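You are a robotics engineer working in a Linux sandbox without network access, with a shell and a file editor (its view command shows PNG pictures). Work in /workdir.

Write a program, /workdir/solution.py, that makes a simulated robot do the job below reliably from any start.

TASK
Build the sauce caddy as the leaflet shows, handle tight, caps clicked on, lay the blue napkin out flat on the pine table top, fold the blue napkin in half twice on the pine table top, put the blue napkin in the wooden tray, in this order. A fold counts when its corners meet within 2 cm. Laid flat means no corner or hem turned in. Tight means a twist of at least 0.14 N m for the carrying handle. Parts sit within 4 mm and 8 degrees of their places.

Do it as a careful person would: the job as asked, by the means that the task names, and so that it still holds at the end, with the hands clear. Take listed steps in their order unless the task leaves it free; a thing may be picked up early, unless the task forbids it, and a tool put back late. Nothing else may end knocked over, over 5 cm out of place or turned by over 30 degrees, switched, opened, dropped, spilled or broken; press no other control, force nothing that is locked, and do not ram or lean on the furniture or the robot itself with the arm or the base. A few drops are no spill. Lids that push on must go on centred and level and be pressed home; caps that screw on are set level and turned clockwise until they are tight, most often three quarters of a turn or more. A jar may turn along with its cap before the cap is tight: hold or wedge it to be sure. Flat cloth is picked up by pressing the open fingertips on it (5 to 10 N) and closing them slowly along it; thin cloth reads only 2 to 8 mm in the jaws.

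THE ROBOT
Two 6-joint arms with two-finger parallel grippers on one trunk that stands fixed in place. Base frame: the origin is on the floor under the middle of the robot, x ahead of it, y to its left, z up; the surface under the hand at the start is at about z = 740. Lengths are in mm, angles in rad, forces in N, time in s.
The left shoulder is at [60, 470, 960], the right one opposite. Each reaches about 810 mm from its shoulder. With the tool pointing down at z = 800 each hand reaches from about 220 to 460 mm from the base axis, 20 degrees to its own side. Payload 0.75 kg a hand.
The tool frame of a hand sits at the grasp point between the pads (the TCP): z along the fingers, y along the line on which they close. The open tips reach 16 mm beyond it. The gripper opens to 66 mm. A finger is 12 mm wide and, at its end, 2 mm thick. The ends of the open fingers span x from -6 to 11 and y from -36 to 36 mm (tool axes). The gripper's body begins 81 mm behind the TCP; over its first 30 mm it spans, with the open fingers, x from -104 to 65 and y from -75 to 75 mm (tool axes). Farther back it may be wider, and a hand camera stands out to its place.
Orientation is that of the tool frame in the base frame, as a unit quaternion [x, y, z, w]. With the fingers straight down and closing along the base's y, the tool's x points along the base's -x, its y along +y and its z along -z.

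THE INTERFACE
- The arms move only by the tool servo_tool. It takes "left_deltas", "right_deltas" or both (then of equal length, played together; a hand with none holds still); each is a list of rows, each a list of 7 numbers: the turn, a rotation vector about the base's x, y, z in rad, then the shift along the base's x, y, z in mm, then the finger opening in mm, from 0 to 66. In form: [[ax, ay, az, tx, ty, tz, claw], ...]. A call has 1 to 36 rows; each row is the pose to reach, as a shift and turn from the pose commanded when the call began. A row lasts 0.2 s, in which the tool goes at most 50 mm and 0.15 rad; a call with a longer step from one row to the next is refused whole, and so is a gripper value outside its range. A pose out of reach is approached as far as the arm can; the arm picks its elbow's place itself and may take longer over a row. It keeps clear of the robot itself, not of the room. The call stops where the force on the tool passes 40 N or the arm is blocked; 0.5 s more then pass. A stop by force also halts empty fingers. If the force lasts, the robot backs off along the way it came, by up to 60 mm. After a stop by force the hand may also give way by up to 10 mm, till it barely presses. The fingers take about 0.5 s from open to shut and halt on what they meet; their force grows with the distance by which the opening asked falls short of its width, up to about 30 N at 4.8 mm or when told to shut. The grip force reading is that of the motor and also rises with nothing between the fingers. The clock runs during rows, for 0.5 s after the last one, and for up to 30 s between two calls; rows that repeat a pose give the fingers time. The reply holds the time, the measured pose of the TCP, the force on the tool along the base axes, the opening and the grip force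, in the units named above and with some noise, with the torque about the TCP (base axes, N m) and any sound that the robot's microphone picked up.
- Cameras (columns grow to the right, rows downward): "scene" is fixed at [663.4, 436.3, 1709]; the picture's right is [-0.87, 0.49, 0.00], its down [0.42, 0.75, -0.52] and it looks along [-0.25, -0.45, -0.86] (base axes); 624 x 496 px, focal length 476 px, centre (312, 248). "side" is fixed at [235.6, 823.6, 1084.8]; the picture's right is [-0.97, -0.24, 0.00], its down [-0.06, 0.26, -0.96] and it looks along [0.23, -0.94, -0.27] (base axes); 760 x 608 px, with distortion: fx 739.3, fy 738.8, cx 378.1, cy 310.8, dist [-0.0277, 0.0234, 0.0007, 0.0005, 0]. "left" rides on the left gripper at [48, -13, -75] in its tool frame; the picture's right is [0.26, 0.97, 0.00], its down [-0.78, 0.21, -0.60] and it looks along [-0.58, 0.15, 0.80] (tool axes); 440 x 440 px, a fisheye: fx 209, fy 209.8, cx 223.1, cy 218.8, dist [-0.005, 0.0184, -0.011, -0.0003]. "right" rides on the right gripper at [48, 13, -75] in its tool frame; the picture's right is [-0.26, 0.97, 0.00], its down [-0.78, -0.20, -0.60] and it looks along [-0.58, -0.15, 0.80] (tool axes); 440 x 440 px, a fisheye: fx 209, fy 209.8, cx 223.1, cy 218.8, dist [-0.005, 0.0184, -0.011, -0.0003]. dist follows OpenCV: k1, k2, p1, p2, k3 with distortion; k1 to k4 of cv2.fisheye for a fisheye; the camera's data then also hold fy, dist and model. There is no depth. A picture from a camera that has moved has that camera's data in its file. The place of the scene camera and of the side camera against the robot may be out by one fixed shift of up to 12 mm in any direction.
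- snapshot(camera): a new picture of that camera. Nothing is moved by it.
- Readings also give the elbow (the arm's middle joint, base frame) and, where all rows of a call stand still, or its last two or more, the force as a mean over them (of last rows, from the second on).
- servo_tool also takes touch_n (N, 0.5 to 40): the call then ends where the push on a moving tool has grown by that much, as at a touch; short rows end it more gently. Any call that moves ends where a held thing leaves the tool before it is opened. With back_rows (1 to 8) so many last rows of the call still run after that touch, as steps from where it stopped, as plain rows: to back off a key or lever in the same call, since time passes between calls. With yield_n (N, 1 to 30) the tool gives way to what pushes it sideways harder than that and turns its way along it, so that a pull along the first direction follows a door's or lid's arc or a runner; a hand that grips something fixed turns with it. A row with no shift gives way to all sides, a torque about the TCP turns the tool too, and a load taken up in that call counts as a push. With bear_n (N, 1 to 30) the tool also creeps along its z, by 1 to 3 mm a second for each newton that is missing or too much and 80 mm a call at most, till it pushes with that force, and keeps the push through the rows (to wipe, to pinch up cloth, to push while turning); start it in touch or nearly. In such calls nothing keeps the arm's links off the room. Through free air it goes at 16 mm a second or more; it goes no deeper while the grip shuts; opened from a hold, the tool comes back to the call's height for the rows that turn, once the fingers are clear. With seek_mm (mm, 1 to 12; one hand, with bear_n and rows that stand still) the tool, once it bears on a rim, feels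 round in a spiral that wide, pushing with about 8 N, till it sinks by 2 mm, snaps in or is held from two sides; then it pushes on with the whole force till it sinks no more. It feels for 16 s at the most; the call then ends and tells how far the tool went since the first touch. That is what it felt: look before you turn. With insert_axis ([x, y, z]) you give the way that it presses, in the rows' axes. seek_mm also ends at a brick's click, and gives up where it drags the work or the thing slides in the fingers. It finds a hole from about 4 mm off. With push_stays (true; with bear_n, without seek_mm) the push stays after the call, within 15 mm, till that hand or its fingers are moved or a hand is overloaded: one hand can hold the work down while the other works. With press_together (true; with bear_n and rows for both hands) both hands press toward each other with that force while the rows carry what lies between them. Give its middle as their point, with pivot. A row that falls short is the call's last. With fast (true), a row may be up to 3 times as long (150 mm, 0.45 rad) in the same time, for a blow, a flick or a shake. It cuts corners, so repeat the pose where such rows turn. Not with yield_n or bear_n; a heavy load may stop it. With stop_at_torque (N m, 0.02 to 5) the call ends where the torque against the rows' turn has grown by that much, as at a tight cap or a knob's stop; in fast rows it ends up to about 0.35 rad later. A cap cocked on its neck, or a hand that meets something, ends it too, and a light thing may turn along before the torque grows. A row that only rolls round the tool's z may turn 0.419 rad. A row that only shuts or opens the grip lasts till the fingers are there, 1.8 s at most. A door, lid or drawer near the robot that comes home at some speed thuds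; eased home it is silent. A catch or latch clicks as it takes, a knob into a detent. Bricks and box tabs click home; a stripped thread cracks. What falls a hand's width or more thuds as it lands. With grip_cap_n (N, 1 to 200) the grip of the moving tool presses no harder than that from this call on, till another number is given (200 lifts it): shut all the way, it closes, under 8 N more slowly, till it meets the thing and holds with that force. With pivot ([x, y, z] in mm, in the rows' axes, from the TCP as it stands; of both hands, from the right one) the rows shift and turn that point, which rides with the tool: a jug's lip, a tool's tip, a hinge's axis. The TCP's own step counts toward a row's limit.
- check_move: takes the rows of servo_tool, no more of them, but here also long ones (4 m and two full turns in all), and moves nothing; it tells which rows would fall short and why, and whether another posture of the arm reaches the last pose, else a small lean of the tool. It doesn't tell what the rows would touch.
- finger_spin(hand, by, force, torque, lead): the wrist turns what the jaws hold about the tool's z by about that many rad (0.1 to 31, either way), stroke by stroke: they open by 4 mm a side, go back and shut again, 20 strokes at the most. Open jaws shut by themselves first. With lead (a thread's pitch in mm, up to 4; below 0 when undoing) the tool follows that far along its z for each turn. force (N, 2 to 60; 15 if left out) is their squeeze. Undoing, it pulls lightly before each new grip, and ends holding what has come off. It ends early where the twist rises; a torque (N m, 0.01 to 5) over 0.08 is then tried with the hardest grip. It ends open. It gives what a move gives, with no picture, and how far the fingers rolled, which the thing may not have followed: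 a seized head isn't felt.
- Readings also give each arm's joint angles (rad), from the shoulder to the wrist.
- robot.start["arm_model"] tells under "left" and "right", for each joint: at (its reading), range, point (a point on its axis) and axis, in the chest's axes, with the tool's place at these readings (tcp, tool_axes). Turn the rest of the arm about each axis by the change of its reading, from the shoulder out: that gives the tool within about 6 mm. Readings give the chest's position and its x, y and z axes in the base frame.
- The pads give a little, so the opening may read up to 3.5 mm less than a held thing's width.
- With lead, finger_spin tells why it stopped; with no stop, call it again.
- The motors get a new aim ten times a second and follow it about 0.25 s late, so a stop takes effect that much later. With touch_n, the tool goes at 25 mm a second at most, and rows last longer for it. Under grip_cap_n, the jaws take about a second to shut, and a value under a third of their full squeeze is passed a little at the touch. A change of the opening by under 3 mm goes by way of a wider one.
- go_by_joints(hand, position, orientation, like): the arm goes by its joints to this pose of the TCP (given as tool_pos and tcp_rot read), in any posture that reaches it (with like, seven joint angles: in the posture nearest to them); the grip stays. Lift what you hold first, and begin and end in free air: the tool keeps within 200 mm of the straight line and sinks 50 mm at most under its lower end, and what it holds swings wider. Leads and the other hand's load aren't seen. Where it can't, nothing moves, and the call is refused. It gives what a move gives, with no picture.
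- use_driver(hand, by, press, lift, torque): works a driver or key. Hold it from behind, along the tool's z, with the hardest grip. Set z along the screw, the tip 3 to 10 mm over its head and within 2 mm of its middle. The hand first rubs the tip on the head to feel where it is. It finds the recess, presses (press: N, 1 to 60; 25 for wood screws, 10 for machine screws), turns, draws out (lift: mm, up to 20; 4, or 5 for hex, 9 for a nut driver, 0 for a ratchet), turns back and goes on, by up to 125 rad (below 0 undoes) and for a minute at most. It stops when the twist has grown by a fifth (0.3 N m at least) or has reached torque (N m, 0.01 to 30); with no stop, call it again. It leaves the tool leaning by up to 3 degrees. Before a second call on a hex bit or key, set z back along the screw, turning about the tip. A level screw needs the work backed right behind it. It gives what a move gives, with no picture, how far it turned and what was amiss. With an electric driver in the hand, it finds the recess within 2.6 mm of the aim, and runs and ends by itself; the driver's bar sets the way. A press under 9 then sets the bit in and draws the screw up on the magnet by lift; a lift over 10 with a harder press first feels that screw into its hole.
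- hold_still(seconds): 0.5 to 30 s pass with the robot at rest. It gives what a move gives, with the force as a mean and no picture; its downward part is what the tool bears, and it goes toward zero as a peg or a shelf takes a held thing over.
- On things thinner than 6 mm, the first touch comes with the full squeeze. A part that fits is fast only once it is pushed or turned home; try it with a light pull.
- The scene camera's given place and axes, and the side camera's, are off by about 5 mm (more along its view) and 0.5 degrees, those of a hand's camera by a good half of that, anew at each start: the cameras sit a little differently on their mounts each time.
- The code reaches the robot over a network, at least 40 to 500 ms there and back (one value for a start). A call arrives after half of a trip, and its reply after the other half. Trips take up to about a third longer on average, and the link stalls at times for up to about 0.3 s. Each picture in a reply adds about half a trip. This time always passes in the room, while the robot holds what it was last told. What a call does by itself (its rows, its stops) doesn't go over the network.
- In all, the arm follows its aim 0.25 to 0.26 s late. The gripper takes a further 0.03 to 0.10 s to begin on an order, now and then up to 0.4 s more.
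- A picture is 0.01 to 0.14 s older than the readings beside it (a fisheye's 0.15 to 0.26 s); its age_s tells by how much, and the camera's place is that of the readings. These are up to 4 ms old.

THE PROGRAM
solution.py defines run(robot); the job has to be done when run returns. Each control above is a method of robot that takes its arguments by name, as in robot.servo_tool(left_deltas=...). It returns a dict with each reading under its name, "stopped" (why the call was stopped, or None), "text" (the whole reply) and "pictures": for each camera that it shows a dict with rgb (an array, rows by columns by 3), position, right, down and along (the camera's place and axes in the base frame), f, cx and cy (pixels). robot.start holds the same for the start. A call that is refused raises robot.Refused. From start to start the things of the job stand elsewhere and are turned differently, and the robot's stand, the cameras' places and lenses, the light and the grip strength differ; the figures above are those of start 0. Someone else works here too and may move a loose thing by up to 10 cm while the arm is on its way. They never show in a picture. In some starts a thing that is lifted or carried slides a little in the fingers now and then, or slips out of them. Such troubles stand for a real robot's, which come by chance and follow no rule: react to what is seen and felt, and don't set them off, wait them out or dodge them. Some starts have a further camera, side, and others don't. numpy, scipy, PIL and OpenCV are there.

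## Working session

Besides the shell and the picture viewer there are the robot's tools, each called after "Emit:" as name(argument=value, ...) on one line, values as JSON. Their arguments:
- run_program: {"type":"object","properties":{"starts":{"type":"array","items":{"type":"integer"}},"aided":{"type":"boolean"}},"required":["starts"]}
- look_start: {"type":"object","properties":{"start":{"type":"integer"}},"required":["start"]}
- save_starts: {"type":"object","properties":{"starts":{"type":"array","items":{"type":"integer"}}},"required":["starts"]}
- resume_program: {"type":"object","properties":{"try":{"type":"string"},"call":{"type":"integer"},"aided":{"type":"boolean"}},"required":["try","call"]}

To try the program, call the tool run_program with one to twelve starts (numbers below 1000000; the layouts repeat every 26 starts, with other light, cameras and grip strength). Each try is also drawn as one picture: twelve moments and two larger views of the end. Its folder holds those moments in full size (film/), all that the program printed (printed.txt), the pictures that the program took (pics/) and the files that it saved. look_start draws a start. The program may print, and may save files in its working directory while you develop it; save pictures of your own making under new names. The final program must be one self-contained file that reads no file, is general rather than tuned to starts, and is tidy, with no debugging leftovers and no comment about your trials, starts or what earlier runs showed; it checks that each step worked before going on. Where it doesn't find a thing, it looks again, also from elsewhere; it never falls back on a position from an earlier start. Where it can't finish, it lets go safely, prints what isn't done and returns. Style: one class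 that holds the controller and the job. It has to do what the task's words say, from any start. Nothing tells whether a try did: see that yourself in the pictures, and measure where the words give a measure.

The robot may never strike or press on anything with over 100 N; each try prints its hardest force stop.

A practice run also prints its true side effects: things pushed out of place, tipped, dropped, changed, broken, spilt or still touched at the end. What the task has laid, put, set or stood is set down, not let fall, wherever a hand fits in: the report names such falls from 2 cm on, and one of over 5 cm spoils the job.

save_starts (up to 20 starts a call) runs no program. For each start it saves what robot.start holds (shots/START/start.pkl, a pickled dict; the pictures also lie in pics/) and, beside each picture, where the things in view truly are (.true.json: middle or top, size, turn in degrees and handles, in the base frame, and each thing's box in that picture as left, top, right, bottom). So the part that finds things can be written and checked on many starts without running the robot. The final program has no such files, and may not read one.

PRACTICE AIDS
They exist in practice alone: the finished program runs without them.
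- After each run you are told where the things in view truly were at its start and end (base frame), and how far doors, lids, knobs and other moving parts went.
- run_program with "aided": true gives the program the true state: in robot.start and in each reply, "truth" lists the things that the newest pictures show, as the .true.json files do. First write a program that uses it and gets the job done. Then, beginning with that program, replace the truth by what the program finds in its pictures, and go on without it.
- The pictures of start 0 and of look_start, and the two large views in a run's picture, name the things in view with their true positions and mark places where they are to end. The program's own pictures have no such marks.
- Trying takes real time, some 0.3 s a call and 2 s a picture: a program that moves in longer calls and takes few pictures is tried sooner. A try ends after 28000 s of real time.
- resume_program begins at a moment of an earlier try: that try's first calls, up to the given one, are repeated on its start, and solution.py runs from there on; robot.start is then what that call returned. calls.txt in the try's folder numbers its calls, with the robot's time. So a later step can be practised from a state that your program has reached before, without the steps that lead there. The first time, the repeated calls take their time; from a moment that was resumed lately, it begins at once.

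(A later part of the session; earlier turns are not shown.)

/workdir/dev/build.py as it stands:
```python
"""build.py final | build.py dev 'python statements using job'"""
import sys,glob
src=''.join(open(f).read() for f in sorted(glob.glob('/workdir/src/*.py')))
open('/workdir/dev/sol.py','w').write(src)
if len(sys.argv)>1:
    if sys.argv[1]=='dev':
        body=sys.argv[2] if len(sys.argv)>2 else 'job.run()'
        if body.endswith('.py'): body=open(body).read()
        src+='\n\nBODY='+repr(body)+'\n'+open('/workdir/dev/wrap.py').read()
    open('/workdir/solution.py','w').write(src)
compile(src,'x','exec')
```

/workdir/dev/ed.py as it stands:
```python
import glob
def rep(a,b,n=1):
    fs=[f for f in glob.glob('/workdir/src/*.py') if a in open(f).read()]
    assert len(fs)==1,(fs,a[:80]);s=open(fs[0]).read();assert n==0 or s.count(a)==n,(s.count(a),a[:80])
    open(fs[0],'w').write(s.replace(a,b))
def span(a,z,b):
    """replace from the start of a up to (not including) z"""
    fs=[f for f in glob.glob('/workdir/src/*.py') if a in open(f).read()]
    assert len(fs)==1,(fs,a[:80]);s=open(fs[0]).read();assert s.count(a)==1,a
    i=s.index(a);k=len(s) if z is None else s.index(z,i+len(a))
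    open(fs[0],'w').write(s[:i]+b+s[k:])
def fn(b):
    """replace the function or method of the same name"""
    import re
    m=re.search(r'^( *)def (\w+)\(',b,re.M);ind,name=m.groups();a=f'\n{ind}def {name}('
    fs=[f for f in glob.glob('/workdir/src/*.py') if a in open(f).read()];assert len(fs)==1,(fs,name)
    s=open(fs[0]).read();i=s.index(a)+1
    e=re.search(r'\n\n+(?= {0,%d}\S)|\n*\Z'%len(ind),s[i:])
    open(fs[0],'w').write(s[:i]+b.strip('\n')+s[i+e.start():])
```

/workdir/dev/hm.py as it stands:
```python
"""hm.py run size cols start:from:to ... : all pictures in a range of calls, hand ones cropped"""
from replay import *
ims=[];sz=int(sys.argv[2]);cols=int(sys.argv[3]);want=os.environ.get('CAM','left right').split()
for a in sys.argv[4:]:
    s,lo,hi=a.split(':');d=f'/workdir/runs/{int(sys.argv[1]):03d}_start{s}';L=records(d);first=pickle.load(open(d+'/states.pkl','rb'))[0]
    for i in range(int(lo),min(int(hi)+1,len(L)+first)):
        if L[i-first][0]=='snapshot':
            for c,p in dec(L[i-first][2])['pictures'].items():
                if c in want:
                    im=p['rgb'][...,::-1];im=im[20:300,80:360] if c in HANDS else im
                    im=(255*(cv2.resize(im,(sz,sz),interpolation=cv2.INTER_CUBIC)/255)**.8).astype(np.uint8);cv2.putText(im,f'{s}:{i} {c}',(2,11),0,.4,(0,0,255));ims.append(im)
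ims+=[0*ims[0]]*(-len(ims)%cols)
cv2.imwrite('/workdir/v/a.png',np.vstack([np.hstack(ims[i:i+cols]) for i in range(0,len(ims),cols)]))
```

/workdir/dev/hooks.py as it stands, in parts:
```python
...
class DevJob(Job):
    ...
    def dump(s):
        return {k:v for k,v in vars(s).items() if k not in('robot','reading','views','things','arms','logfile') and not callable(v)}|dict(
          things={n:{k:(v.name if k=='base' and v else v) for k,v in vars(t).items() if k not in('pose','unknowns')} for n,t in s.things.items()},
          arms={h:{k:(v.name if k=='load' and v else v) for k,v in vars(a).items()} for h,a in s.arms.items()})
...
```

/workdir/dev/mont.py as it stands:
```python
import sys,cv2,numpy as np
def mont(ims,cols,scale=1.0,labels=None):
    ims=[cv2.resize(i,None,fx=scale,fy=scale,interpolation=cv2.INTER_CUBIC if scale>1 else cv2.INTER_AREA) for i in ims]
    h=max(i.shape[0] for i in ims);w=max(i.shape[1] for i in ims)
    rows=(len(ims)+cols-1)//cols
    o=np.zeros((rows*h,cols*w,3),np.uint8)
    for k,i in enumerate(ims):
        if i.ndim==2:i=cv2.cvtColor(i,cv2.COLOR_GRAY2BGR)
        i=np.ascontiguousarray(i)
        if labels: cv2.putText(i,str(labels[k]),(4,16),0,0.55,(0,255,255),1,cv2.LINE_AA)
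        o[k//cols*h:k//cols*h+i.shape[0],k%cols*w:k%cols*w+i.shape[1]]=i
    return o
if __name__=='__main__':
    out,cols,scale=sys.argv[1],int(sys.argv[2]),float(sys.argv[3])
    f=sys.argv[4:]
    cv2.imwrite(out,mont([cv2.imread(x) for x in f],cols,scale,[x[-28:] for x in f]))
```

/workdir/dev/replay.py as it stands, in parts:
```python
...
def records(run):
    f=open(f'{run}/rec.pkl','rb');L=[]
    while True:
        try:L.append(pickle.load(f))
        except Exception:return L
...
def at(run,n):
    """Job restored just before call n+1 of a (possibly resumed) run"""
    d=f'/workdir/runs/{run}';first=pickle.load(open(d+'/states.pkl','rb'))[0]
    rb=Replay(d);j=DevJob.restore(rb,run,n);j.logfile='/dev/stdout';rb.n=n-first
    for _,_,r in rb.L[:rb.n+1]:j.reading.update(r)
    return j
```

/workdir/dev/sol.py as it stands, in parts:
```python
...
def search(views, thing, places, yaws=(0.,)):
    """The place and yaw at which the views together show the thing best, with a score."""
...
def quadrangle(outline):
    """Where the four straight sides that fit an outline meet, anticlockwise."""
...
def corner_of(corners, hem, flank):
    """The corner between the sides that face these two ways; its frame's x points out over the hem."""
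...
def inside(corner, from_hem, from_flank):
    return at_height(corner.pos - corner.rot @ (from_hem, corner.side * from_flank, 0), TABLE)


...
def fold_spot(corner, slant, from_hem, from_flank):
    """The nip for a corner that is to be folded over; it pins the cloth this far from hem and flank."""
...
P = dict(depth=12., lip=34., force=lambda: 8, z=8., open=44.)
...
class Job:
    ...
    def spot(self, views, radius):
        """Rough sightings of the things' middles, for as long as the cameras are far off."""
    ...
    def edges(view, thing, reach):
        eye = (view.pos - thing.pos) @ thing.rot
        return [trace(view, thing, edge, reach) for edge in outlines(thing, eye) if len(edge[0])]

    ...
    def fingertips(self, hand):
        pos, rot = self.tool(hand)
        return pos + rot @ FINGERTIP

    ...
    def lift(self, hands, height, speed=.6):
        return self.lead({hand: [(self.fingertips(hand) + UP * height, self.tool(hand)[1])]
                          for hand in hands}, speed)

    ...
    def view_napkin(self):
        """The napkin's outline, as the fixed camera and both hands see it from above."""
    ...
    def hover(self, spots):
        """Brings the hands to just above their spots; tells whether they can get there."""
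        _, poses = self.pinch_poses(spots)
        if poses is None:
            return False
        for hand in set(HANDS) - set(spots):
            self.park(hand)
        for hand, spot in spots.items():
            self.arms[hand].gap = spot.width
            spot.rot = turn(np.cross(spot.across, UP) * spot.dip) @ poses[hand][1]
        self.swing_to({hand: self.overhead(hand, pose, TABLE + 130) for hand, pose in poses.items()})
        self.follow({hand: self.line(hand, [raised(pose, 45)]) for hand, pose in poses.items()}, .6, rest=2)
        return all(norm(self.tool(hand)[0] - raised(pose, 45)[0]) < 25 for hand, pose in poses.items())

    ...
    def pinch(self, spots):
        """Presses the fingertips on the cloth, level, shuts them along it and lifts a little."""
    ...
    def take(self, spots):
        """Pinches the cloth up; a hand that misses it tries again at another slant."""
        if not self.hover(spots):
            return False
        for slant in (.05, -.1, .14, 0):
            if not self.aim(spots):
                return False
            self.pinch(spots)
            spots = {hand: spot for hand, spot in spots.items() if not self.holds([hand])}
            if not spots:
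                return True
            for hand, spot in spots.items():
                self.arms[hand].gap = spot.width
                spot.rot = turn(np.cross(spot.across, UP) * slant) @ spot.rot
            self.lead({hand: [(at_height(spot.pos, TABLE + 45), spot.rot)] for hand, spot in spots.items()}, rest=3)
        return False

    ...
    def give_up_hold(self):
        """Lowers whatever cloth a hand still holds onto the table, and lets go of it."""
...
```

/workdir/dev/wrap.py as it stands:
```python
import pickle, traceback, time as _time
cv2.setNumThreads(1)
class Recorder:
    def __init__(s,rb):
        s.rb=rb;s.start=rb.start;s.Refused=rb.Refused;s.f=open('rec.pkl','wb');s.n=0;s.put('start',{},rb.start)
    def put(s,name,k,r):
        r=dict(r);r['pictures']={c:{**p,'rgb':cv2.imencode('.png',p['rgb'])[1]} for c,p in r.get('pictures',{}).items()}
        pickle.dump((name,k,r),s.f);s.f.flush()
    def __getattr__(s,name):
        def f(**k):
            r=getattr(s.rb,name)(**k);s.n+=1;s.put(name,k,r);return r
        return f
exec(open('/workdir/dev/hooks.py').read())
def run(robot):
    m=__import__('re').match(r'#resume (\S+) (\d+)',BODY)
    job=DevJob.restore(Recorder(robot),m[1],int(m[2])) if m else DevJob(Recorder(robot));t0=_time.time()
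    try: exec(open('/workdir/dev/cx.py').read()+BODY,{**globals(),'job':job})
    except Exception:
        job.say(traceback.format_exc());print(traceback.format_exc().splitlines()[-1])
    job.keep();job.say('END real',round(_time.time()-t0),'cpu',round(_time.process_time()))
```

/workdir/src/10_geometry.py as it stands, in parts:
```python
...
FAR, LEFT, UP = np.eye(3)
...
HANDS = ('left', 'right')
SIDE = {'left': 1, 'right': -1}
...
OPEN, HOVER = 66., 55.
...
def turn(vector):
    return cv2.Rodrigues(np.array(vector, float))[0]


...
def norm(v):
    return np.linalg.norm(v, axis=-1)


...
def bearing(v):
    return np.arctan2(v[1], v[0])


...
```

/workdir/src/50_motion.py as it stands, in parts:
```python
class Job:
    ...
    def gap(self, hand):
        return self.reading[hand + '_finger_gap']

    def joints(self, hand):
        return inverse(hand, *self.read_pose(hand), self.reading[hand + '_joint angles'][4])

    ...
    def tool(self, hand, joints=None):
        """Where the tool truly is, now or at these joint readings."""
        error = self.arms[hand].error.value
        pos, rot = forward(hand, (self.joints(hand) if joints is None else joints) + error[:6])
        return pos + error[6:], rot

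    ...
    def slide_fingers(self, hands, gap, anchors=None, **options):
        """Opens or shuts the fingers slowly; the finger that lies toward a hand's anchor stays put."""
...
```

View /workdir/v/a.png

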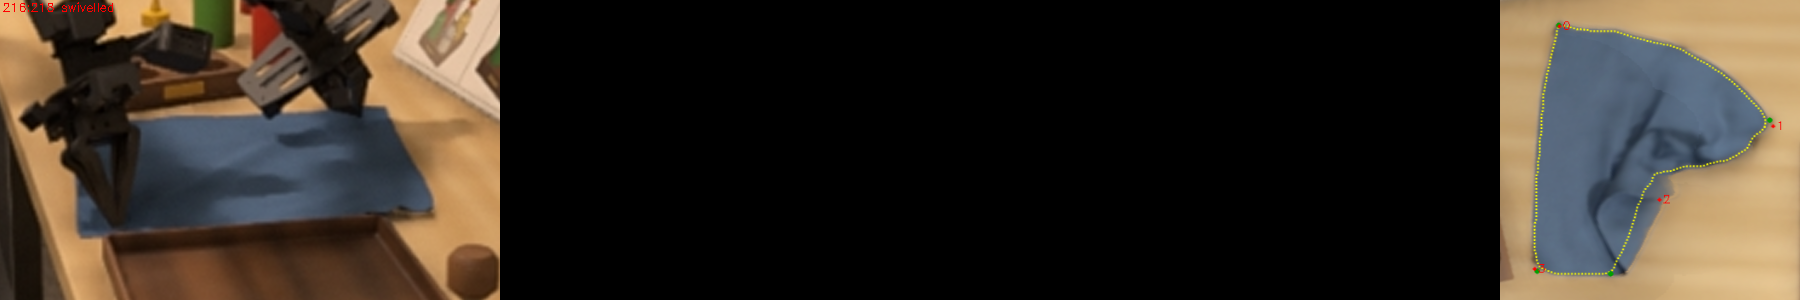

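```bash
cd /workdir/dev; python3 hm.py 62 400 4 216:162:195; sed -n 1,60p ../runs/062_start216/log.txt | grep -v settle | cut -c1-200 | head -40; cat pq.py; cat > a.py <<'E'
from replay import *
r='062_start216'
for n in range(163,202):
    j=at(r,n);c=j.robot.L[n-155]
    if c[0]!='snapshot':print(n,len(c[1].get('left_deltas',[])),c[1].get('bear_n'),[(j.fingertips(h).round(1).tolist(),j.tool(h)[1][2].round(3).tolist()[:2],round(bearing(j.tool(h)[1][:,1]),2),j.gap(h),j.reading[h+'_ft_force'][2],round(j.joints(h)[1],2)) for h in HANDS[:1]])
E
python3 a.py | sed 's/np.float64//g'
```

```text
159 t307   measure tray [ 378.7 -352.6  740. ] d [ 0.  0. -0.] axis [ 0. -0.] share 0.91 [T [377.0, -354.0] z[740.0, 762.0] tilt 0 yaw -91.0]
159 t307 NAP view [[560, -207, 743], [275, -192, 741], [274, 96, 741], [566, 81, 754]] open 99 754.0 []
159 t307    area 289 [(564, -204, 80, 6), (568, 81, 96, 3), (279, 97, 94, 1), (278, -189, 103, 1)]
159 t307 STEP fold_across
159 t307 > fold ([[562.4, -201.2, 742.0], [562.4, 91.1, 742.0], [276.4, 97.0, 742.0], [276.4, -195.5, 742.0]],{left:(0.40,20,9),right:(0.40,20,9)})
159 t307 > take ({left:rec,right:rec})
159 t307 > hover ({left:rec,right:rec})
161 t313 = hover True gaps 28.4 28.6
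162 t313 AIM left [0.1 3.4 0. ] -2.3 dip 0.03 28.92598496083555 0.0
163 t313 AIM right [2.3 1.9 0. ] 3.0 dip 0.03 28.925984960835542 0.0
163 t313 > pinch ({left:rec,right:rec})
163 t313 FORCE 8
168 t321 LANDED {'left': array([-1.1, -1.2,  0.9]), 'right': array([ 2.3,  1.5, -0.6])}
170 t326 = pinch False gaps 0.1 0.3
172 t328 AIM left [-5.  -2.6  0. ] -1.7 dip 0.08 28.92598496083555 0.0
173 t328 AIM right [5.1 2.7 0. ] 5.5 dip 0.08 28.925984960835542 0.0
173 t328 > pinch ({left:rec,right:rec})
173 t328 FORCE 8
181 t340 LANDED {'left': array([ 0.1, -0. ,  1.3]), 'right': array([ 0.4, -0.4, -0.2])}
183 t345 = pinch False gaps 0.1 1.3
185 t347 AIM left [ 4.1 -4.9  0. ] 6.3 dip -0.02 28.92598496083555 0.0
185 t347 > pinch ({left:rec})
185 t347 FORCE 8
191 t356 LANDED {'left': array([ 1.6, -2.3,  1.9])}
193 t360 = pinch False gaps 0.0 1.3
195 t362 AIM left [-3.5  2.3  0. ] -4.1 dip 0.12 28.92598496083555 0.0
195 t362 > pinch ({left:rec})
195 t362 FORCE 8
199 t369 LANDED {'left': array([-0.8,  1.5,  2.1])}
201 t373 = pinch False gaps 0.0 1.3
202 t375 = take False gaps 29.0 1.3
202 t375 = fold False gaps 29.0 1.3
202 t375 > give_up_hold ()
210 t387   measure tray [ 378.7 -352.8  740. ] d [ 0.  -0.2 -0. ] axis [ 0. -0.] share 0.91 [T [377.0, -354.0] z[740.0, 762.0] tilt 0 yaw -91.0]
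210 t387 NAP view [[557, -204, 743], [274, -187, 748], [272, 90, 741], [556, 82, 754]] open 96 754.0 []
210 t387    area 287 [(561, -200, 84, 5), (559, 83, 95, 4), (274, 93, 97, 2), (278, -188, 109, 4)]
210 t387 STEP fold_along
210 t387 > swivel ([[560.4, -197.8, 742.0], [552.9, 91.5, 742.0], [269.6, 94.6, 742.0], [273.7, -199.2, 742.0]])
210 t387 > hover ({left:rec,right:rec})
212 t394 = hover True gaps 0.0 0.1
import sys,glob,re,collections
st=collections.defaultdict(lambda:[0,0]);F=[]
for d in sorted(glob.glob(f'/workdir/runs/{int(sys.argv[1]):03d}_start*'),key=lambda d:int(d.split('start')[1])):
    aim={};step='flat'
    for l in open(d+'/log.txt'):
        if m:=re.search(r'STEP (\w+)',l):step=m[1]
        if '> lay_flat' in l or 'PAIR' in l:step='flat'
        if m:=re.search(r'^(\d+) .*AIM (\w+) .* (\S+) dip (\S+)',l):aim[m[2]]=(int(m[1]),m[4],m[3])
        if m:=re.search(r'FORCE (\d+)',l):force='F'+m[1]
        if '= pinch ' in l:
            g=dict(zip(('left','right'),map(float,l.split()[-2:])))
            for h,(n,dip,sh) in aim.items():
                ok=g[h]>.7
                for k in (dip,step,h,force+':'+dip):st[k][0]+=not ok;st[k][1]+=1
                if not ok:F.append(f"{d.split('start')[1]}:{n}:{h[0]}:{dip}:{step[-4:]}")
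            aim={}
print(dict(st));sys.argv[2:] and print(' '.join(F))
164 5 None [([281.9, 97.3, 748.8], [-0.151, 0.031], (-0.4), 28.4, 1.4, (0.56))]
165 0 None [([281.0, 97.3, 747.9], [-0.151, 0.031], (-0.4), 28.4, 2.0, (0.56))]
166 6 8 [([282.4, 96.6, 740.5], [-0.154, 0.038], (-0.4), 28.8, 17.1, (0.58))]
167 3 8 [([280.7, 98.0, 740.8], [-0.151, 0.026], (-0.41), 29.0, 4.8, (0.58))]
168 3 8 [([282.1, 95.8, 740.9], [-0.156, 0.036], (-0.39), 28.3, 10.6, (0.58))]
169 10 8 [([290.9, 89.1, 741.4], [-0.159, 0.033], (-0.41), 0.1, 5.2, (0.6))]
170 4 None [([291.2, 92.4, 752.0], [-0.149, 0.026], (-0.41), 0.1, -2.7, (0.58))]
171 6 None [([287.0, 96.1, 786.0], [-0.149, 0.083], (-0.39), 29.0, -2.3, (0.47))]
174 5 None [([277.1, 96.2, 748.5], [-0.151, 0.08], (-0.39), 29.0, -0.4, (0.54))]
175 3 None [([277.7, 94.8, 748.2], [-0.149, 0.077], (-0.4), 29.0, 1.8, (0.55))]
176 0 None [([277.8, 94.5, 748.3], [-0.149, 0.077], (-0.4), 29.0, 0.1, (0.55))]
177 0 None [([277.9, 94.4, 748.3], [-0.149, 0.077], (-0.4), 29.0, 0.6, (0.55))]
178 0 None [([277.8, 94.2, 748.2], [-0.149, 0.077], (-0.4), 29.0, 1.0, (0.55))]
179 6 8 [([278.4, 94.5, 741.2], [-0.146, 0.077], (-0.4), 29.8, 15.5, (0.57))]
180 3 8 [([278.2, 94.5, 741.2], [-0.145, 0.08], (-0.41), 29.5, 8.2, (0.56))]
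181 3 8 [([278.3, 94.5, 741.3], [-0.145, 0.08], (-0.41), 29.7, 10.4, (0.56))]
182 10 8 [([290.2, 83.3, 741.4], [-0.156, 0.097], (-0.41), 0.1, 10.0, (0.59))]
183 4 None [([290.9, 83.8, 753.7], [-0.156, 0.092], (-0.41), 0.1, -3.0, (0.56))]
184 6 None [([277.9, 98.3, 783.9], [-0.144, -0.027], (-0.4), 28.9, -3.6, (0.5))]
186 5 None [([281.5, 92.9, 745.5], [-0.143, -0.029], (-0.39), 28.9, 2.1, (0.6))]
187 3 None [([282.1, 87.3, 750.3], [-0.151, -0.015], (-0.4), 28.9, -2.0, (0.6))]
188 3 None [([282.4, 89.9, 748.4], [-0.151, -0.014], (-0.4), 28.9, -0.4, (0.6))]
189 6 8 [([283.9, 87.6, 741.6], [-0.16, -0.006], (-0.4), 28.6, 12.9, (0.61))]
190 3 8 [([283.8, 87.4, 741.7], [-0.163, -0.013], (-0.4), 28.8, 7.7, (0.61))]
191 3 8 [([283.9, 87.3, 741.9], [-0.159, -0.022], (-0.4), 28.7, 8.8, (0.62))]
192 10 8 [([293.5, 81.5, 741.7], [-0.164, -0.03], (-0.4), 0.0, 8.9, (0.65))]
193 4 None [([295.1, 86.1, 746.8], [-0.146, -0.04], (-0.4), 0.0, -2.4, (0.64))]
194 7 None [([283.4, 88.7, 787.2], [-0.15, 0.116], (-0.4), 28.9, -1.3, (0.46))]
196 5 None [([279.0, 92.3, 747.0], [-0.152, 0.122], (-0.4), 28.9, 1.2, (0.54))]
197 6 8 [([278.0, 93.3, 742.0], [-0.15, 0.12], (-0.4), 29.5, 10.6, (0.55))]
198 3 8 [([278.0, 93.4, 742.1], [-0.15, 0.12], (-0.4), 29.4, 8.1, (0.55))]
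199 3 8 [([278.0, 93.4, 742.1], [-0.15, 0.12], (-0.4), 29.4, 9.4, (0.55))]
200 10 8 [([288.0, 85.9, 740.5], [-0.149, 0.121], (-0.4), 0.0, 14.3, (0.58))]
201 4 None [([287.8, 87.9, 751.4], [-0.147, 0.114], (-0.4), 0.0, -2.6, (0.55))]
```

View /workdir/v/a.png

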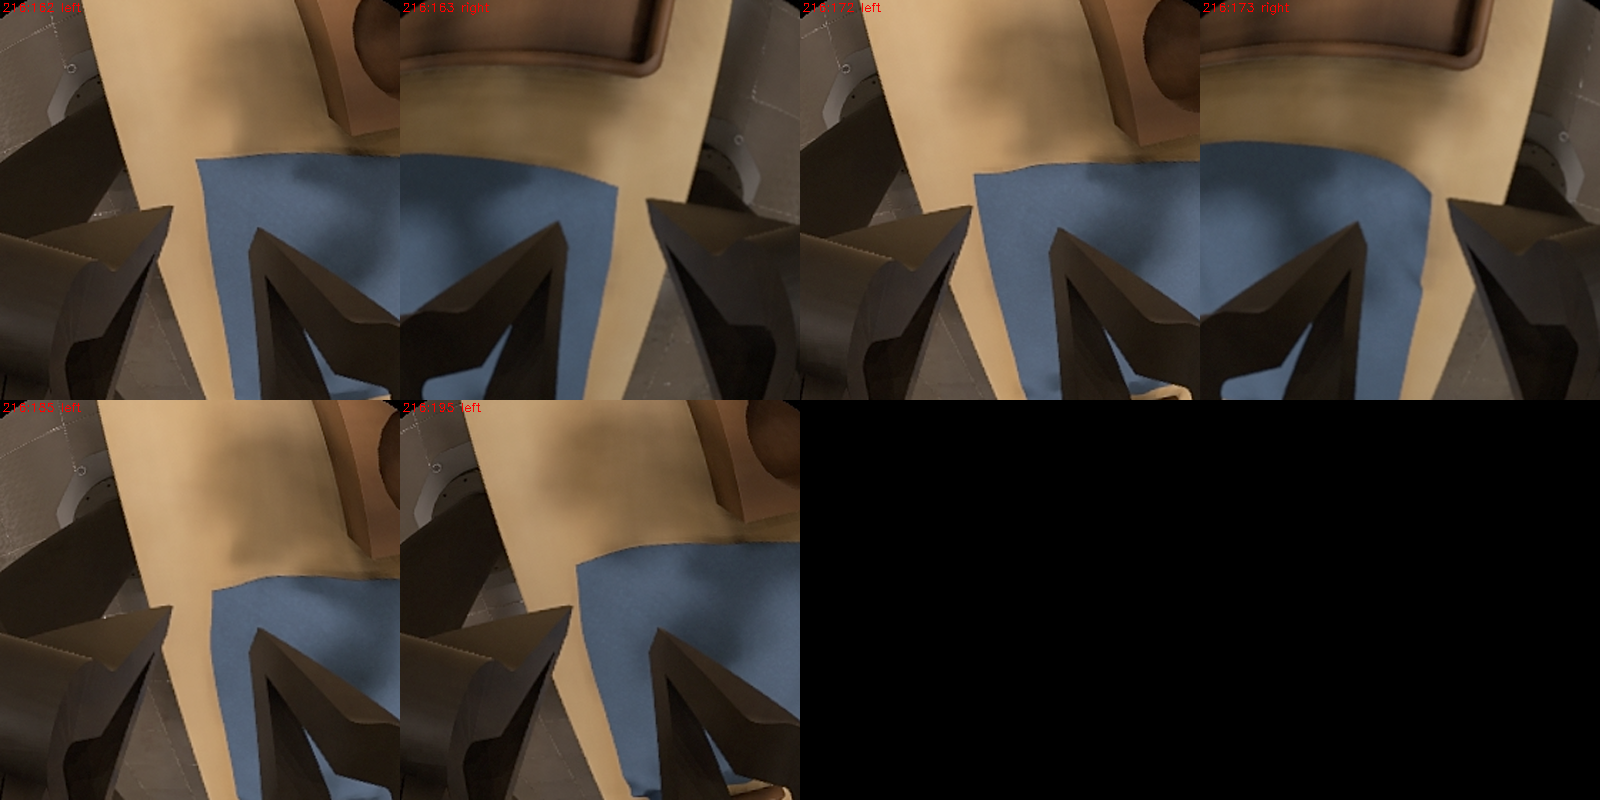

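```bash
cd /workdir/dev; cat > pt.py <<'E'
from replay import *
import re,collections
O=[]
for run in sys.argv[1:]:
  for d in sorted(glob.glob(f'/workdir/runs/{int(run):03d}_start*')):
    aim={};step='flat';L=records(d);j=at(os.path.basename(d),100);rd=[];x={}
    for _,_,r in L:x={**x,**r};rd.append(x)
    for l in open(d+'/log.txt'):
        if m:=re.search(r'STEP (\w+)',l):step=m[1]
        if 'PAIR' in l or 'take_by_tip' in l:step='flat'
        if '> take ' in l:tr=0
        if m:=re.search(r'NAP (\w+) (\[.*\]\]) open (\d+)',l):C=np.array(eval(m[2]),float);op=int(m[3])
        if m:=re.search(r'^(\d+) .*AIM (\w+) .* (\S+) dip (\S+)',l):aim[m[2]]=float(m[4])
        if m:=re.search(r'^(\d+) .*LANDED',l):n=int(m[1])
        if '= pinch ' in l:
            g=dict(zip(HANDS,map(float,l.split()[-2:])))
            for h,dip in aim.items():
                j.reading=rd[n];p=j.fingertips(h);R=j.tool(h)[1];c=C[norm(C-p).argmin()]
                j.reading=rd[n+1];mv=j.fingertips(h)-p;a=R[:,1]*np.sign(R[:,1]@mv)
                if norm(c-p)<35:O.append((step,tr,g[h]>.7,R[2,0],dip,c[2]-740,(c-p)@a,(c-p)@R[:,0],mv@a,mv@R[:,0],p[2]-740,op,d[-12:],n,h))
            aim={};tr+=1
pickle.dump(O,open('pt.pkl','wb'))
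A=np.array([o[1:12] for o in O if o[0]!='fold_along'],float)
def tab(name,v,edges,m=True):
    print(name,[(f'{a}..{b}',f'{int((A[:,1][m&(v>=a)&(v<b)]==0).sum())}/{(m&(v>=a)&(v<b)).sum()}') for a,b in zip(edges,edges[1:])])
tab('z',A[:,4],[-5,2,5,10,40]);F=A[:,4]<3
tab('tilt',A[:,2],[-1,-.4,-.22,-.08,.08,.22,.4,1],F);tab('dip',A[:,3],[-1,0,.02,.05,.1,.2],F);tab('along',A[:,5],[-30,-16,-13,-10,-7,0],F);tab('side',A[:,6],[-30,-8,-4,0,4,8,30],F)
tab('mv',A[:,7],[0,8,12,15,30],F);tab('lat',abs(A[:,8]),[0,2,4,6,30],F);tab('try',A[:,0],[0,1,2,3,4],F);tab('open',A[:,10],[0,40,85,101],F)
E
python3 pt.py 56 58
```

```text
Traceback (most recent call last):
  File "/workdir/dev/pt.py", line 18, in <module>
    j.reading=rd[n];p=j.fingertips(h);R=j.tool(h)[1];c=C[norm(C-p).argmin()]
                 ^
NameError: name 'n' is not defined. Did you mean: 'np'?
```

```bash
cd /workdir/dev; sed -i "s/            g=dict(zip(HANDS,map(float,l.split()\[-2:\])))/            g=dict(zip(HANDS,map(float,l.split()[-2:])));n=int(l.split()[0])\n            while max(rd[n][h+'_finger_gap'] for h in aim or HANDS)<15:n-=1/" pt.py; python3 pt.py 56 58
```

```text
z [('-5..2', '45/237'), ('2..5', '11/62'), ('5..10', '10/86'), ('10..40', '5/81')]
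tilt [('-1..-0.4', '4/24'), ('-0.4..-0.22', '13/78'), ('-0.22..-0.08', '11/53'), ('-0.08..0.08', '16/73'), ('0.08..0.22', '2/10'), ('0.22..0.4', '1/10'), ('0.4..1', '0/1')]
dip [('-1..0', '2/5'), ('0..0.02', '6/30'), ('0.02..0.05', '18/160'), ('0.05..0.1', '20/52'), ('0.1..0.2', '1/2')]
along [('-30..-16', '8/27'), ('-16..-13', '7/40'), ('-13..-10', '7/42'), ('-10..-7', '11/41'), ('-7..0', '7/55')]
side [('-30..-8', '0/15'), ('-8..-4', '1/13'), ('-4..0', '7/35'), ('0..4', '17/61'), ('4..8', '12/41'), ('8..30', '10/84')]
mv [('0..8', '34/154'), ('8..12', '10/69'), ('12..15', '2/23'), ('15..30', '1/3')]
lat [('0..2', '32/147'), ('2..4', '8/66'), ('4..6', '5/29'), ('6..30', '2/7')]
try [('0..1', '39/230'), ('1..2', '5/12'), ('2..3', '2/5'), ('3..4', '1/2')]
open [('0..40', '8/62'), ('40..85', '19/67'), ('85..101', '20/120')]
```

```bash
cd /workdir/dev; cat > t.py <<'E'
#resume 056_start216 155
c=quadrangle(job.view_napkin())
K={h:corner_of(c,-FAR,LEFT*SIDE[h]) for h in HANDS};first=True
for o,i,dip,anch,fl in [(-6,20,.03,1,12),(-6,20,.05,0,12),(2,24,0,0,12),(-6,28,.03,0,12),(2,34,0,0,12),(-6,36,.02,0,12),(-6,36,.02,0,60),(2,34,0,0,85),(2,24,0,0,40),(-6,20,.03,0,70)]:
    S={}
    for h,k in K.items():
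        s=S[h]=fold_spot(k,0,i,fl);s.width=i-o;s.pos=inside(k,(i+o)/2,fl);s.dip=dip;s.anchor=s.anchor*anch
    job.hover(S);job.aim(S)
    for h in HANDS:K[h].pos=S[h].tip
    job.pinch(S);job.say('RES',o,i,dip,anch,fl,job.gap('left'),job.gap('right'));job.hang('held')
    job.lift(HANDS,-8,.3);job.slide_fingers(HANDS,float(i-o)+10);job.lift(HANDS,40)
job.view_napkin()
E
python3 build.py dev t.py
```

```text
(no output)
```

Emit:
resume_program(try="056_start216", call=155, aided=true)

```text
start 216: the program ran to its end; ended at 607 s after 162 calls; force stops 0; side effects: none; picture: runs/063_start216/film.png
truly, at the start (base frame, mm): sauce caddy middle [387.0, 189.0, 760.0], turned 14.0 degrees; red squeeze bottle middle [521.0, 262.0, 787.0], turned -5.0 degrees; yellow squeeze bottle middle [565.0, 385.0, 787.0], turned -21.0 degrees; green squeeze bottle middle [473.0, 333.0, 787.0], turned -176.0 degrees; salt shaker middle [587.0, -340.0, 778.0], turned 22.0 degrees; carrying handle middle [523.0, -261.0, 811.0], turned -173.0 degrees; red nozzle cap middle [544.0, 456.0, 756.0], turned 23.0 degrees; yellow nozzle cap middle [427.0, 426.0, 756.0], turned -20.0 degrees; green nozzle cap middle [573.0, -16.0, 756.0], turned -116.0 degrees; blue napkin middle [447.0, -52.0, 761.0], its own corners [[450.0, -18.0, 741.0], [419.0, -131.0, 742.0], [411.0, -1.0, 741.0], [507.0, 41.0, 740.0]], 19% lying open; pine table top top [590.0, 0.0, 740.0], turned 90.0 degrees; tray top [377.0, -354.0, 745.0], turned -91.0 degrees; wooden tray middle [377.0, -354.0, 751.0], turned -91.0 degrees
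truly, at the end (base frame, mm): sauce caddy middle [387.0, 193.0, 760.0], turned 13.0 degrees; red squeeze bottle middle [521.0, 262.0, 787.0], turned -5.0 degrees; yellow squeeze bottle middle [565.0, 385.0, 787.0], turned -21.0 degrees; green squeeze bottle middle [473.0, 333.0, 787.0], turned -176.0 degrees; salt shaker middle [587.0, -340.0, 778.0], turned 22.0 degrees; carrying handle middle [429.0, -625.0, 811.0], turned 141.0 degrees; red nozzle cap middle [544.0, 456.0, 756.0], turned 23.0 degrees; yellow nozzle cap middle [427.0, 426.0, 756.0], turned -20.0 degrees; green nozzle cap middle [554.0, -627.0, 756.0], turned -99.0 degrees; blue napkin middle [344.0, -68.0, 737.0], its own corners [[480.0, -220.0, 745.0], [238.0, -192.0, 709.0], [232.0, 80.0, 708.0], [488.0, 65.0, 755.0]], 86% lying open; pine table top top [590.0, 0.0, 740.0], turned 90.0 degrees; tray top [377.0, -354.0, 745.0], turned -91.0 degrees; wooden tray middle [377.0, -354.0, 751.0], turned -91.0 degrees; leaflet middle [765.0, 45.0, 873.0], turned -82.0 degrees
```

```bash
cd /workdir/dev; grep -h "RES\|HANG\|Error" ../runs/063*/log.txt | cut -c1-190;  MM=300 python3 fv.py 63 450 4 216
```

```text
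170 t325 RES -6 20 0.03 1 12 1.6 1.5
171 t325 HANG held [[556, -208, 744], [294, -189, 755], [290, 98, 763], [560, 78, 754]] [] tips [292.  89. 753.] [ 296. -179.  754.] span 268.1 Fy -1.5 0.3 g 1.6 1.5
185 t354 RES -6 20 0.05 0 12 1.5 1.9
186 t354 HANG held [[549, -209, 745], [286, -184, 756], [278, 96, 766], [550, 76, 755]] [] tips [280.  86. 754.] [ 288. -179.  754.] span 265.0 Fy -2.6 2.3 g 1.5 1.9
200 t383 RES 2 24 0 0 12 0.0 0.0
201 t383 HANG held [[540, -211, 745], [258, -186, 741], [259, 90, 741], [543, 76, 754]] [] tips [273.  83. 754.] [ 284. -183.  751.] span 266.0 Fy -2.5 0.5 g 0.0 0.0
216 t420 RES -6 28 0.03 0 12 1.6 0.0
217 t420 HANG held [[536, -210, 745], [258, -187, 741], [274, 85, 753], [536, 77, 754]] [] tips [275.  77. 754.] [ 274. -178.  752.] span 254.7 Fy -2.4 1.3 g 1.6 0.0
232 t456 RES 2 34 0 0 12 2.2 1.7
233 t456 HANG held [[521, -216, 745], [279, -186, 746], [280, 77, 756], [525, 73, 755]] [] tips [282.  64. 753.] [ 277. -182.  752.] span 246.1 Fy -2.1 0.5 g 2.2 1.7
248 t484 RES -6 36 0.02 0 12 1.8 1.7
249 t484 HANG held [[511, -220, 745], [270, -185, 748], [279, 78, 761], [512, 70, 755]] [] tips [284.  57. 755.] [ 267. -180.  753.] span 237.6 Fy -3.0 0.2 g 1.8 1.7
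264 t516 RES -6 36 0.02 0 60 1.3 1.6
265 t516 HANG held [[500, -219, 745], [242, -160, 746], [242, 71, 741], [509, 68, 755]] [] tips [276.  18. 753.] [ 260. -127.  755.] span 146.3 Fy -3.6 1.6 g 1.3 1.6
279 t547 RES 2 34 0 0 85 1.7 1.5
280 t547 HANG held [[482, -219, 746], [236, -155, 721], [228, 55, 714], [489, 66, 755]] [] tips [252. -22. 755.] [257. -97. 755.] span 74.5 Fy -6.4 5.0 g 1.7 1.5
294 t569 RES 2 24 0 0 40 0.0 0.1
295 t569 HANG held [[483, -219, 745], [238, -186, 712], [232, 77, 714], [489, 66, 755]] [] tips [239.  39. 762.] [ 247. -142.  784.] span 182.2 Fy -0.5 0.7 g 0.0 0.1
309 t597 RES -6 20 0.03 0 70 0.0 1.3
310 t597 HANG held [[480, -220, 745], [238, -175, 714], [234, 78, 705], [488, 65, 755]] [] tips [234.   8. 762.] [ 240. -129.  752.] span 137.5 Fy -2.8 2.0 g 0.0 1.3
```

View /workdir/v/a.png

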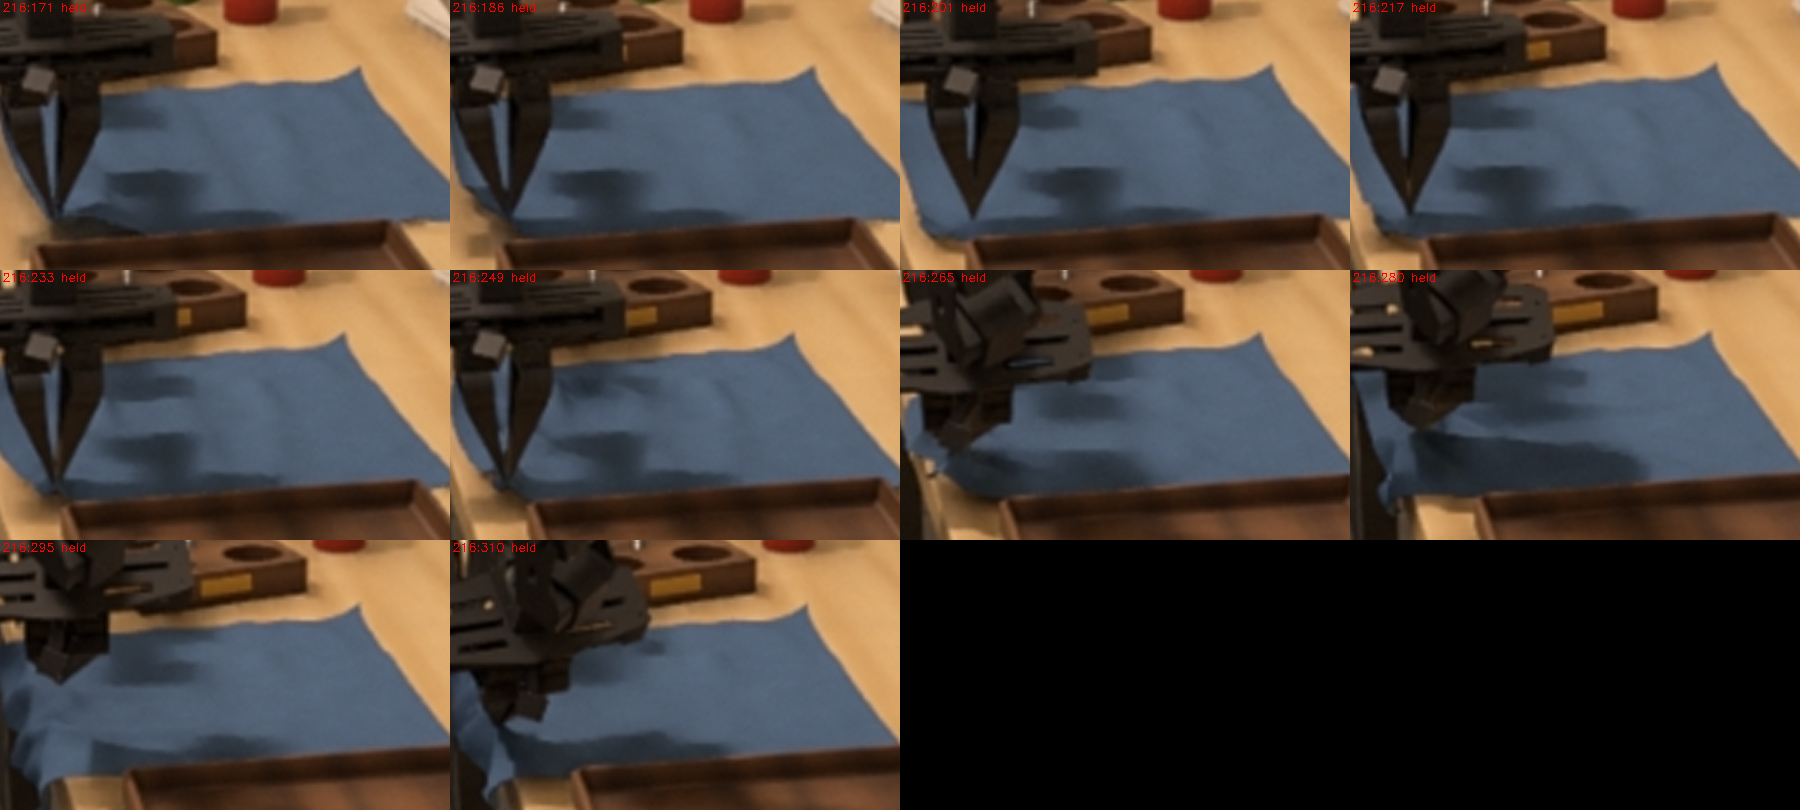

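```bash
cd /workdir/dev; cat > e.py <<'E'
from ed import *
rep("for slant in (.05, -.1, .14, 0):","for slant in (.02, -.05, .03, 0):")
rep("a hand that misses it tries again at another slant.","a hand that misses it tries again, wider and at another slant.")
rep('''                self.arms[hand].gap = spot.width
                spot.rot = turn(np.cross(spot.across, UP) * slant) @ spot.rot''','''                self.arms[hand].gap = spot.width = min(spot.width + 7, OPEN)
                spot.pos = spot.pos + spot.across * 4
                spot.rot = turn(np.cross(spot.across, UP) * slant) @ spot.rot''')
E
python3 e.py; cat > t.py <<'E'
#resume 056_start216 155
P.update(aim=14,out=[(-60,280),(100,140),(155,120)],back=[[(110,90),(60,45)],[(25,18),(0,8)]])
P.update(n1=dict(left=(0,20,11),right=(0,20,11)),n2=dict(left=(0,26,14),right=(0,26,18)))
c=quadrangle(job.view_napkin())
for step in (job.fold_across,job.fold_along):
    job.say('STEP',step.__name__);r=step(c);job.give_up_hold();c=quadrangle(job.view_napkin())
    if not r:break
E
python3 build.py dev t.py
```

```text
(no output)
```

Emit:
resume_program(try="056_start216", call=155, aided=true)

```text
start 216: the program ran to its end; ended at 458 s after 87 calls; force stops 0; side effects: none; picture: runs/064_start216/film.png
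truly, at the start (base frame, mm): sauce caddy middle [387.0, 189.0, 760.0], turned 14.0 degrees; red squeeze bottle middle [521.0, 262.0, 787.0], turned -5.0 degrees; yellow squeeze bottle middle [565.0, 385.0, 787.0], turned -21.0 degrees; green squeeze bottle middle [473.0, 333.0, 787.0], turned -176.0 degrees; salt shaker middle [587.0, -340.0, 778.0], turned 22.0 degrees; carrying handle middle [523.0, -261.0, 811.0], turned -173.0 degrees; red nozzle cap middle [544.0, 456.0, 756.0], turned 23.0 degrees; yellow nozzle cap middle [427.0, 426.0, 756.0], turned -20.0 degrees; green nozzle cap middle [573.0, -16.0, 756.0], turned -116.0 degrees; blue napkin middle [447.0, -52.0, 761.0], its own corners [[450.0, -18.0, 741.0], [419.0, -131.0, 742.0], [411.0, -1.0, 741.0], [507.0, 41.0, 740.0]], 19% lying open; pine table top top [590.0, 0.0, 740.0], turned 90.0 degrees; tray top [377.0, -354.0, 745.0], turned -91.0 degrees; wooden tray middle [377.0, -354.0, 751.0], turned -91.0 degrees
truly, at the end (base frame, mm): sauce caddy middle [387.0, 193.0, 760.0], turned 13.0 degrees; red squeeze bottle middle [521.0, 262.0, 787.0], turned -5.0 degrees; yellow squeeze bottle middle [565.0, 385.0, 787.0], turned -21.0 degrees; green squeeze bottle middle [473.0, 333.0, 787.0], turned -176.0 degrees; salt shaker middle [587.0, -340.0, 778.0], turned 22.0 degrees; carrying handle middle [429.0, -625.0, 811.0], turned 141.0 degrees; red nozzle cap middle [544.0, 456.0, 756.0], turned 23.0 degrees; yellow nozzle cap middle [427.0, 426.0, 756.0], turned -20.0 degrees; green nozzle cap middle [554.0, -627.0, 756.0], turned -99.0 degrees; blue napkin middle [332.0, -21.0, 748.0], its own corners [[234.0, -5.0, 699.0], [284.0, -118.0, 753.0], [293.0, -100.0, 750.0], [363.0, -17.0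, 742.0]], 30% lying open; pine table top top [590.0, 0.0, 740.0], turned 90.0 degrees; tray top [377.0, -354.0, 745.0], turned -91.0 degrees; wooden tray middle [377.0, -354.0, 751.0], turned -91.0 degrees; leaflet middle [765.0, 45.0, 873.0], turned -82.0 degrees
```

```bash
cd /workdir/dev; MM=430 ./ff 64
```

```text
159 t307 NAP view [[560, -207, 743], [275, -192, 741], [274, 96, 741], [566, 81, 754]] open 99 754.0 []
162 t312 AIM left [-0.8  3.5  0. ] -3.0 dip 0.03 27.00000000000001 0.0
163 t312 AIM right [1.2 2.8 0. ] 2.8 dip 0.03 27.000000000000025 0.0
168 t321 LANDED {'left': array([-0.4, -1.2,  1.5]), 'right': array([ 2. ,  1.2, -0.4])}
171 t325 HANG held [[547, -213, 744], [294, -188, 755], [289, 100, 761], [559, 73, 754]] [] tips [291.  90. 752.] [ 297. -182.  754.] span 272.3 Fy -1.1 1.3 g 1.6 1.5
175 t334 HANG taut [[251, -233, 809], [241, -205, 1074], [240, 88, 1078], [258, 52, 789]] [] tips [ 240.   79. 1068.] [ 239. -197. 1075.] span 276.4 Fy -7.3 3.1 g 1.6 1.5
177 t340 HANG half [[278, -218, 741], [477, -204, 855], [475, 88, 879], [274, 71, 741]] [] tips [476.  78. 870.] [ 478. -197.  858.] span 274.7 Fy 1.8 -0.5 g 1.6 1.5
180 t340   measure corner [275.1  78.7 742. ] d [-34.9  -5.5   0. ] axis [-0.  0.] share 0.82 
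180 t340   measure corner [ 277.1 -217.1  742. ] d [-32.9  -8.9  -0. ] axis [0. 0.] share 0.94 
182 t346 HANG back [[273, -219, 741], [351, -214, 785], [352, 79, 798], [282, 70, 741]] [] tips [353.  69. 788.] [ 354. -208.  786.] span 277.2 Fy -5.5 3.7 g 1.6 1.5
185 t346   measure corner [282.8  76.3 742. ] d [ 7.7 -2.4 -0. ] axis [-0.  0.] share 0.59 
185 t346   measure corner [ 272.5 -219.4  742. ] d [-4.6 -2.4 -0. ] axis [0. 0.] share 0.89 
187 t350 HANG back [[259, -222, 741], [286, -215, 752], [296, 78, 758], [279, 67, 741]] [('10', 30), ('32', 26)] tips [297.  68. 747.] [ 289. -209.  753.] span 277.5 Fy -4.7 4.2 g 1.6 1.5
190 t356 HANG off [[260, -222, 741], [273, -211, 742], [280, 73, 747], [277, 66, 741]] [('10', 17), ('32', 10)] tips [299.  73. 844.] [ 287. -212.  850.] span 285.3 Fy 0.0 -0.7 g 29.7 30.4
194 t359 NAP view [[260, -222, 741], [273, -211, 742], [280, 73, 747], [277, 66, 741]] open 51 756.0 [('10', 17), ('32', 10)]
202 t381 HANG swivelled [[573, -137, 741], [561, -124, 742], [273, -142, 747], [279, -144, 741]] [('10', 18), ('32', 9)] tips [ 302. -113.  742.] [549. -19. 744.] span 264.2 Fy -3.5 -0.3 g 0.1 0.1
207 t389 NAP view [[572, -137, 741], [560, -125, 742], [274, -140, 745], [280, -142, 741]] open 52 755.0 [('10', 17), ('32', 7)]
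210 t396 AIM left [-1.7  2.5  0. ] -3.0 dip 0.03 33.00000000000003 0.0
211 t396 AIM right [ 0.  -3.8  0. ] -2.7 dip 0.03 33.000000000000014 0.0
216 t404 LANDED {'left': array([ 1.3, -1.2,  2.8]), 'right': array([-0.1,  2.1,  3.3])}
219 t409 HANG held [[561, -133, 741], [548, -121, 742], [299, -140, 758], [277, -131, 741]] [('10', 18), ('32', 29)] tips [298. -12. 754.] [ 302. -118.  760.] span 106.2 Fy -5.1 4.7 g 2.1 2.0
223 t418 HANG taut [[212, 19, 771], [238, -114, 818], [241, -138, 1077], [210, 30, 970]] [] tips [ 239.   -7. 1079.] [ 240. -115. 1076.] span 108.7 Fy -6.4 5.0 g 2.1 2.0
225 t424 HANG half [[226, -3, 720], [292, -120, 753], [477, -137, 855], [404, -20, 762]] [] tips [479.  -8. 856.] [ 479. -115.  856.] span 107.3 Fy 2.0 -0.4 g 2.1 2.0
228 t424   measure corner [294.6  68.  742. ] d [-15.4  67.7   0. ] axis [-0. -0.] share 0.11 
228 t424   measure corner [ 289.6 -125.2  742. ] d [-20.4  -0.9  -0. ] axis [0. 0.] share 0.56 
230 t429 HANG back [[228, -5, 721], [301, -120, 753], [362, -107, 786], [393, -23, 742]] [] tips [368.  23. 787.] [365. -86. 786.] span 108.6 Fy -5.4 2.7 g 2.1 2.0
233 t429   measure corner [294.6  68.  742. ] d [0. 0. 0.] axis [-0. -0.] share 0.00 
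233 t429   measure corner [ 292.6 -125.2  742. ] d [ 3. -0. -0.] axis [0. 0.] share 0.64 
235 t433 HANG back [[233, -6, 702], [286, -115, 753], [306, -105, 751], [364, -16, 742]] [('21', 22)] tips [311.  25. 750.] [309. -84. 750.] span 109.0 Fy -4.7 4.2 g 2.1 2.0
238 t454 HANG off [[234, -5, 699], [284, -118, 753], [293, -100, 750], [363, -17, 742]] [('21', 20)] tips [309.  29. 845.] [309. -88. 849.] span 117.4 Fy -0.6 -0.3 g 29.8 30.0
242 t457 NAP view [[234, -5, 699], [284, -118, 753], [293, -100, 750], [363, -17, 742]] open 30 773.0 [('21', 20)]
```

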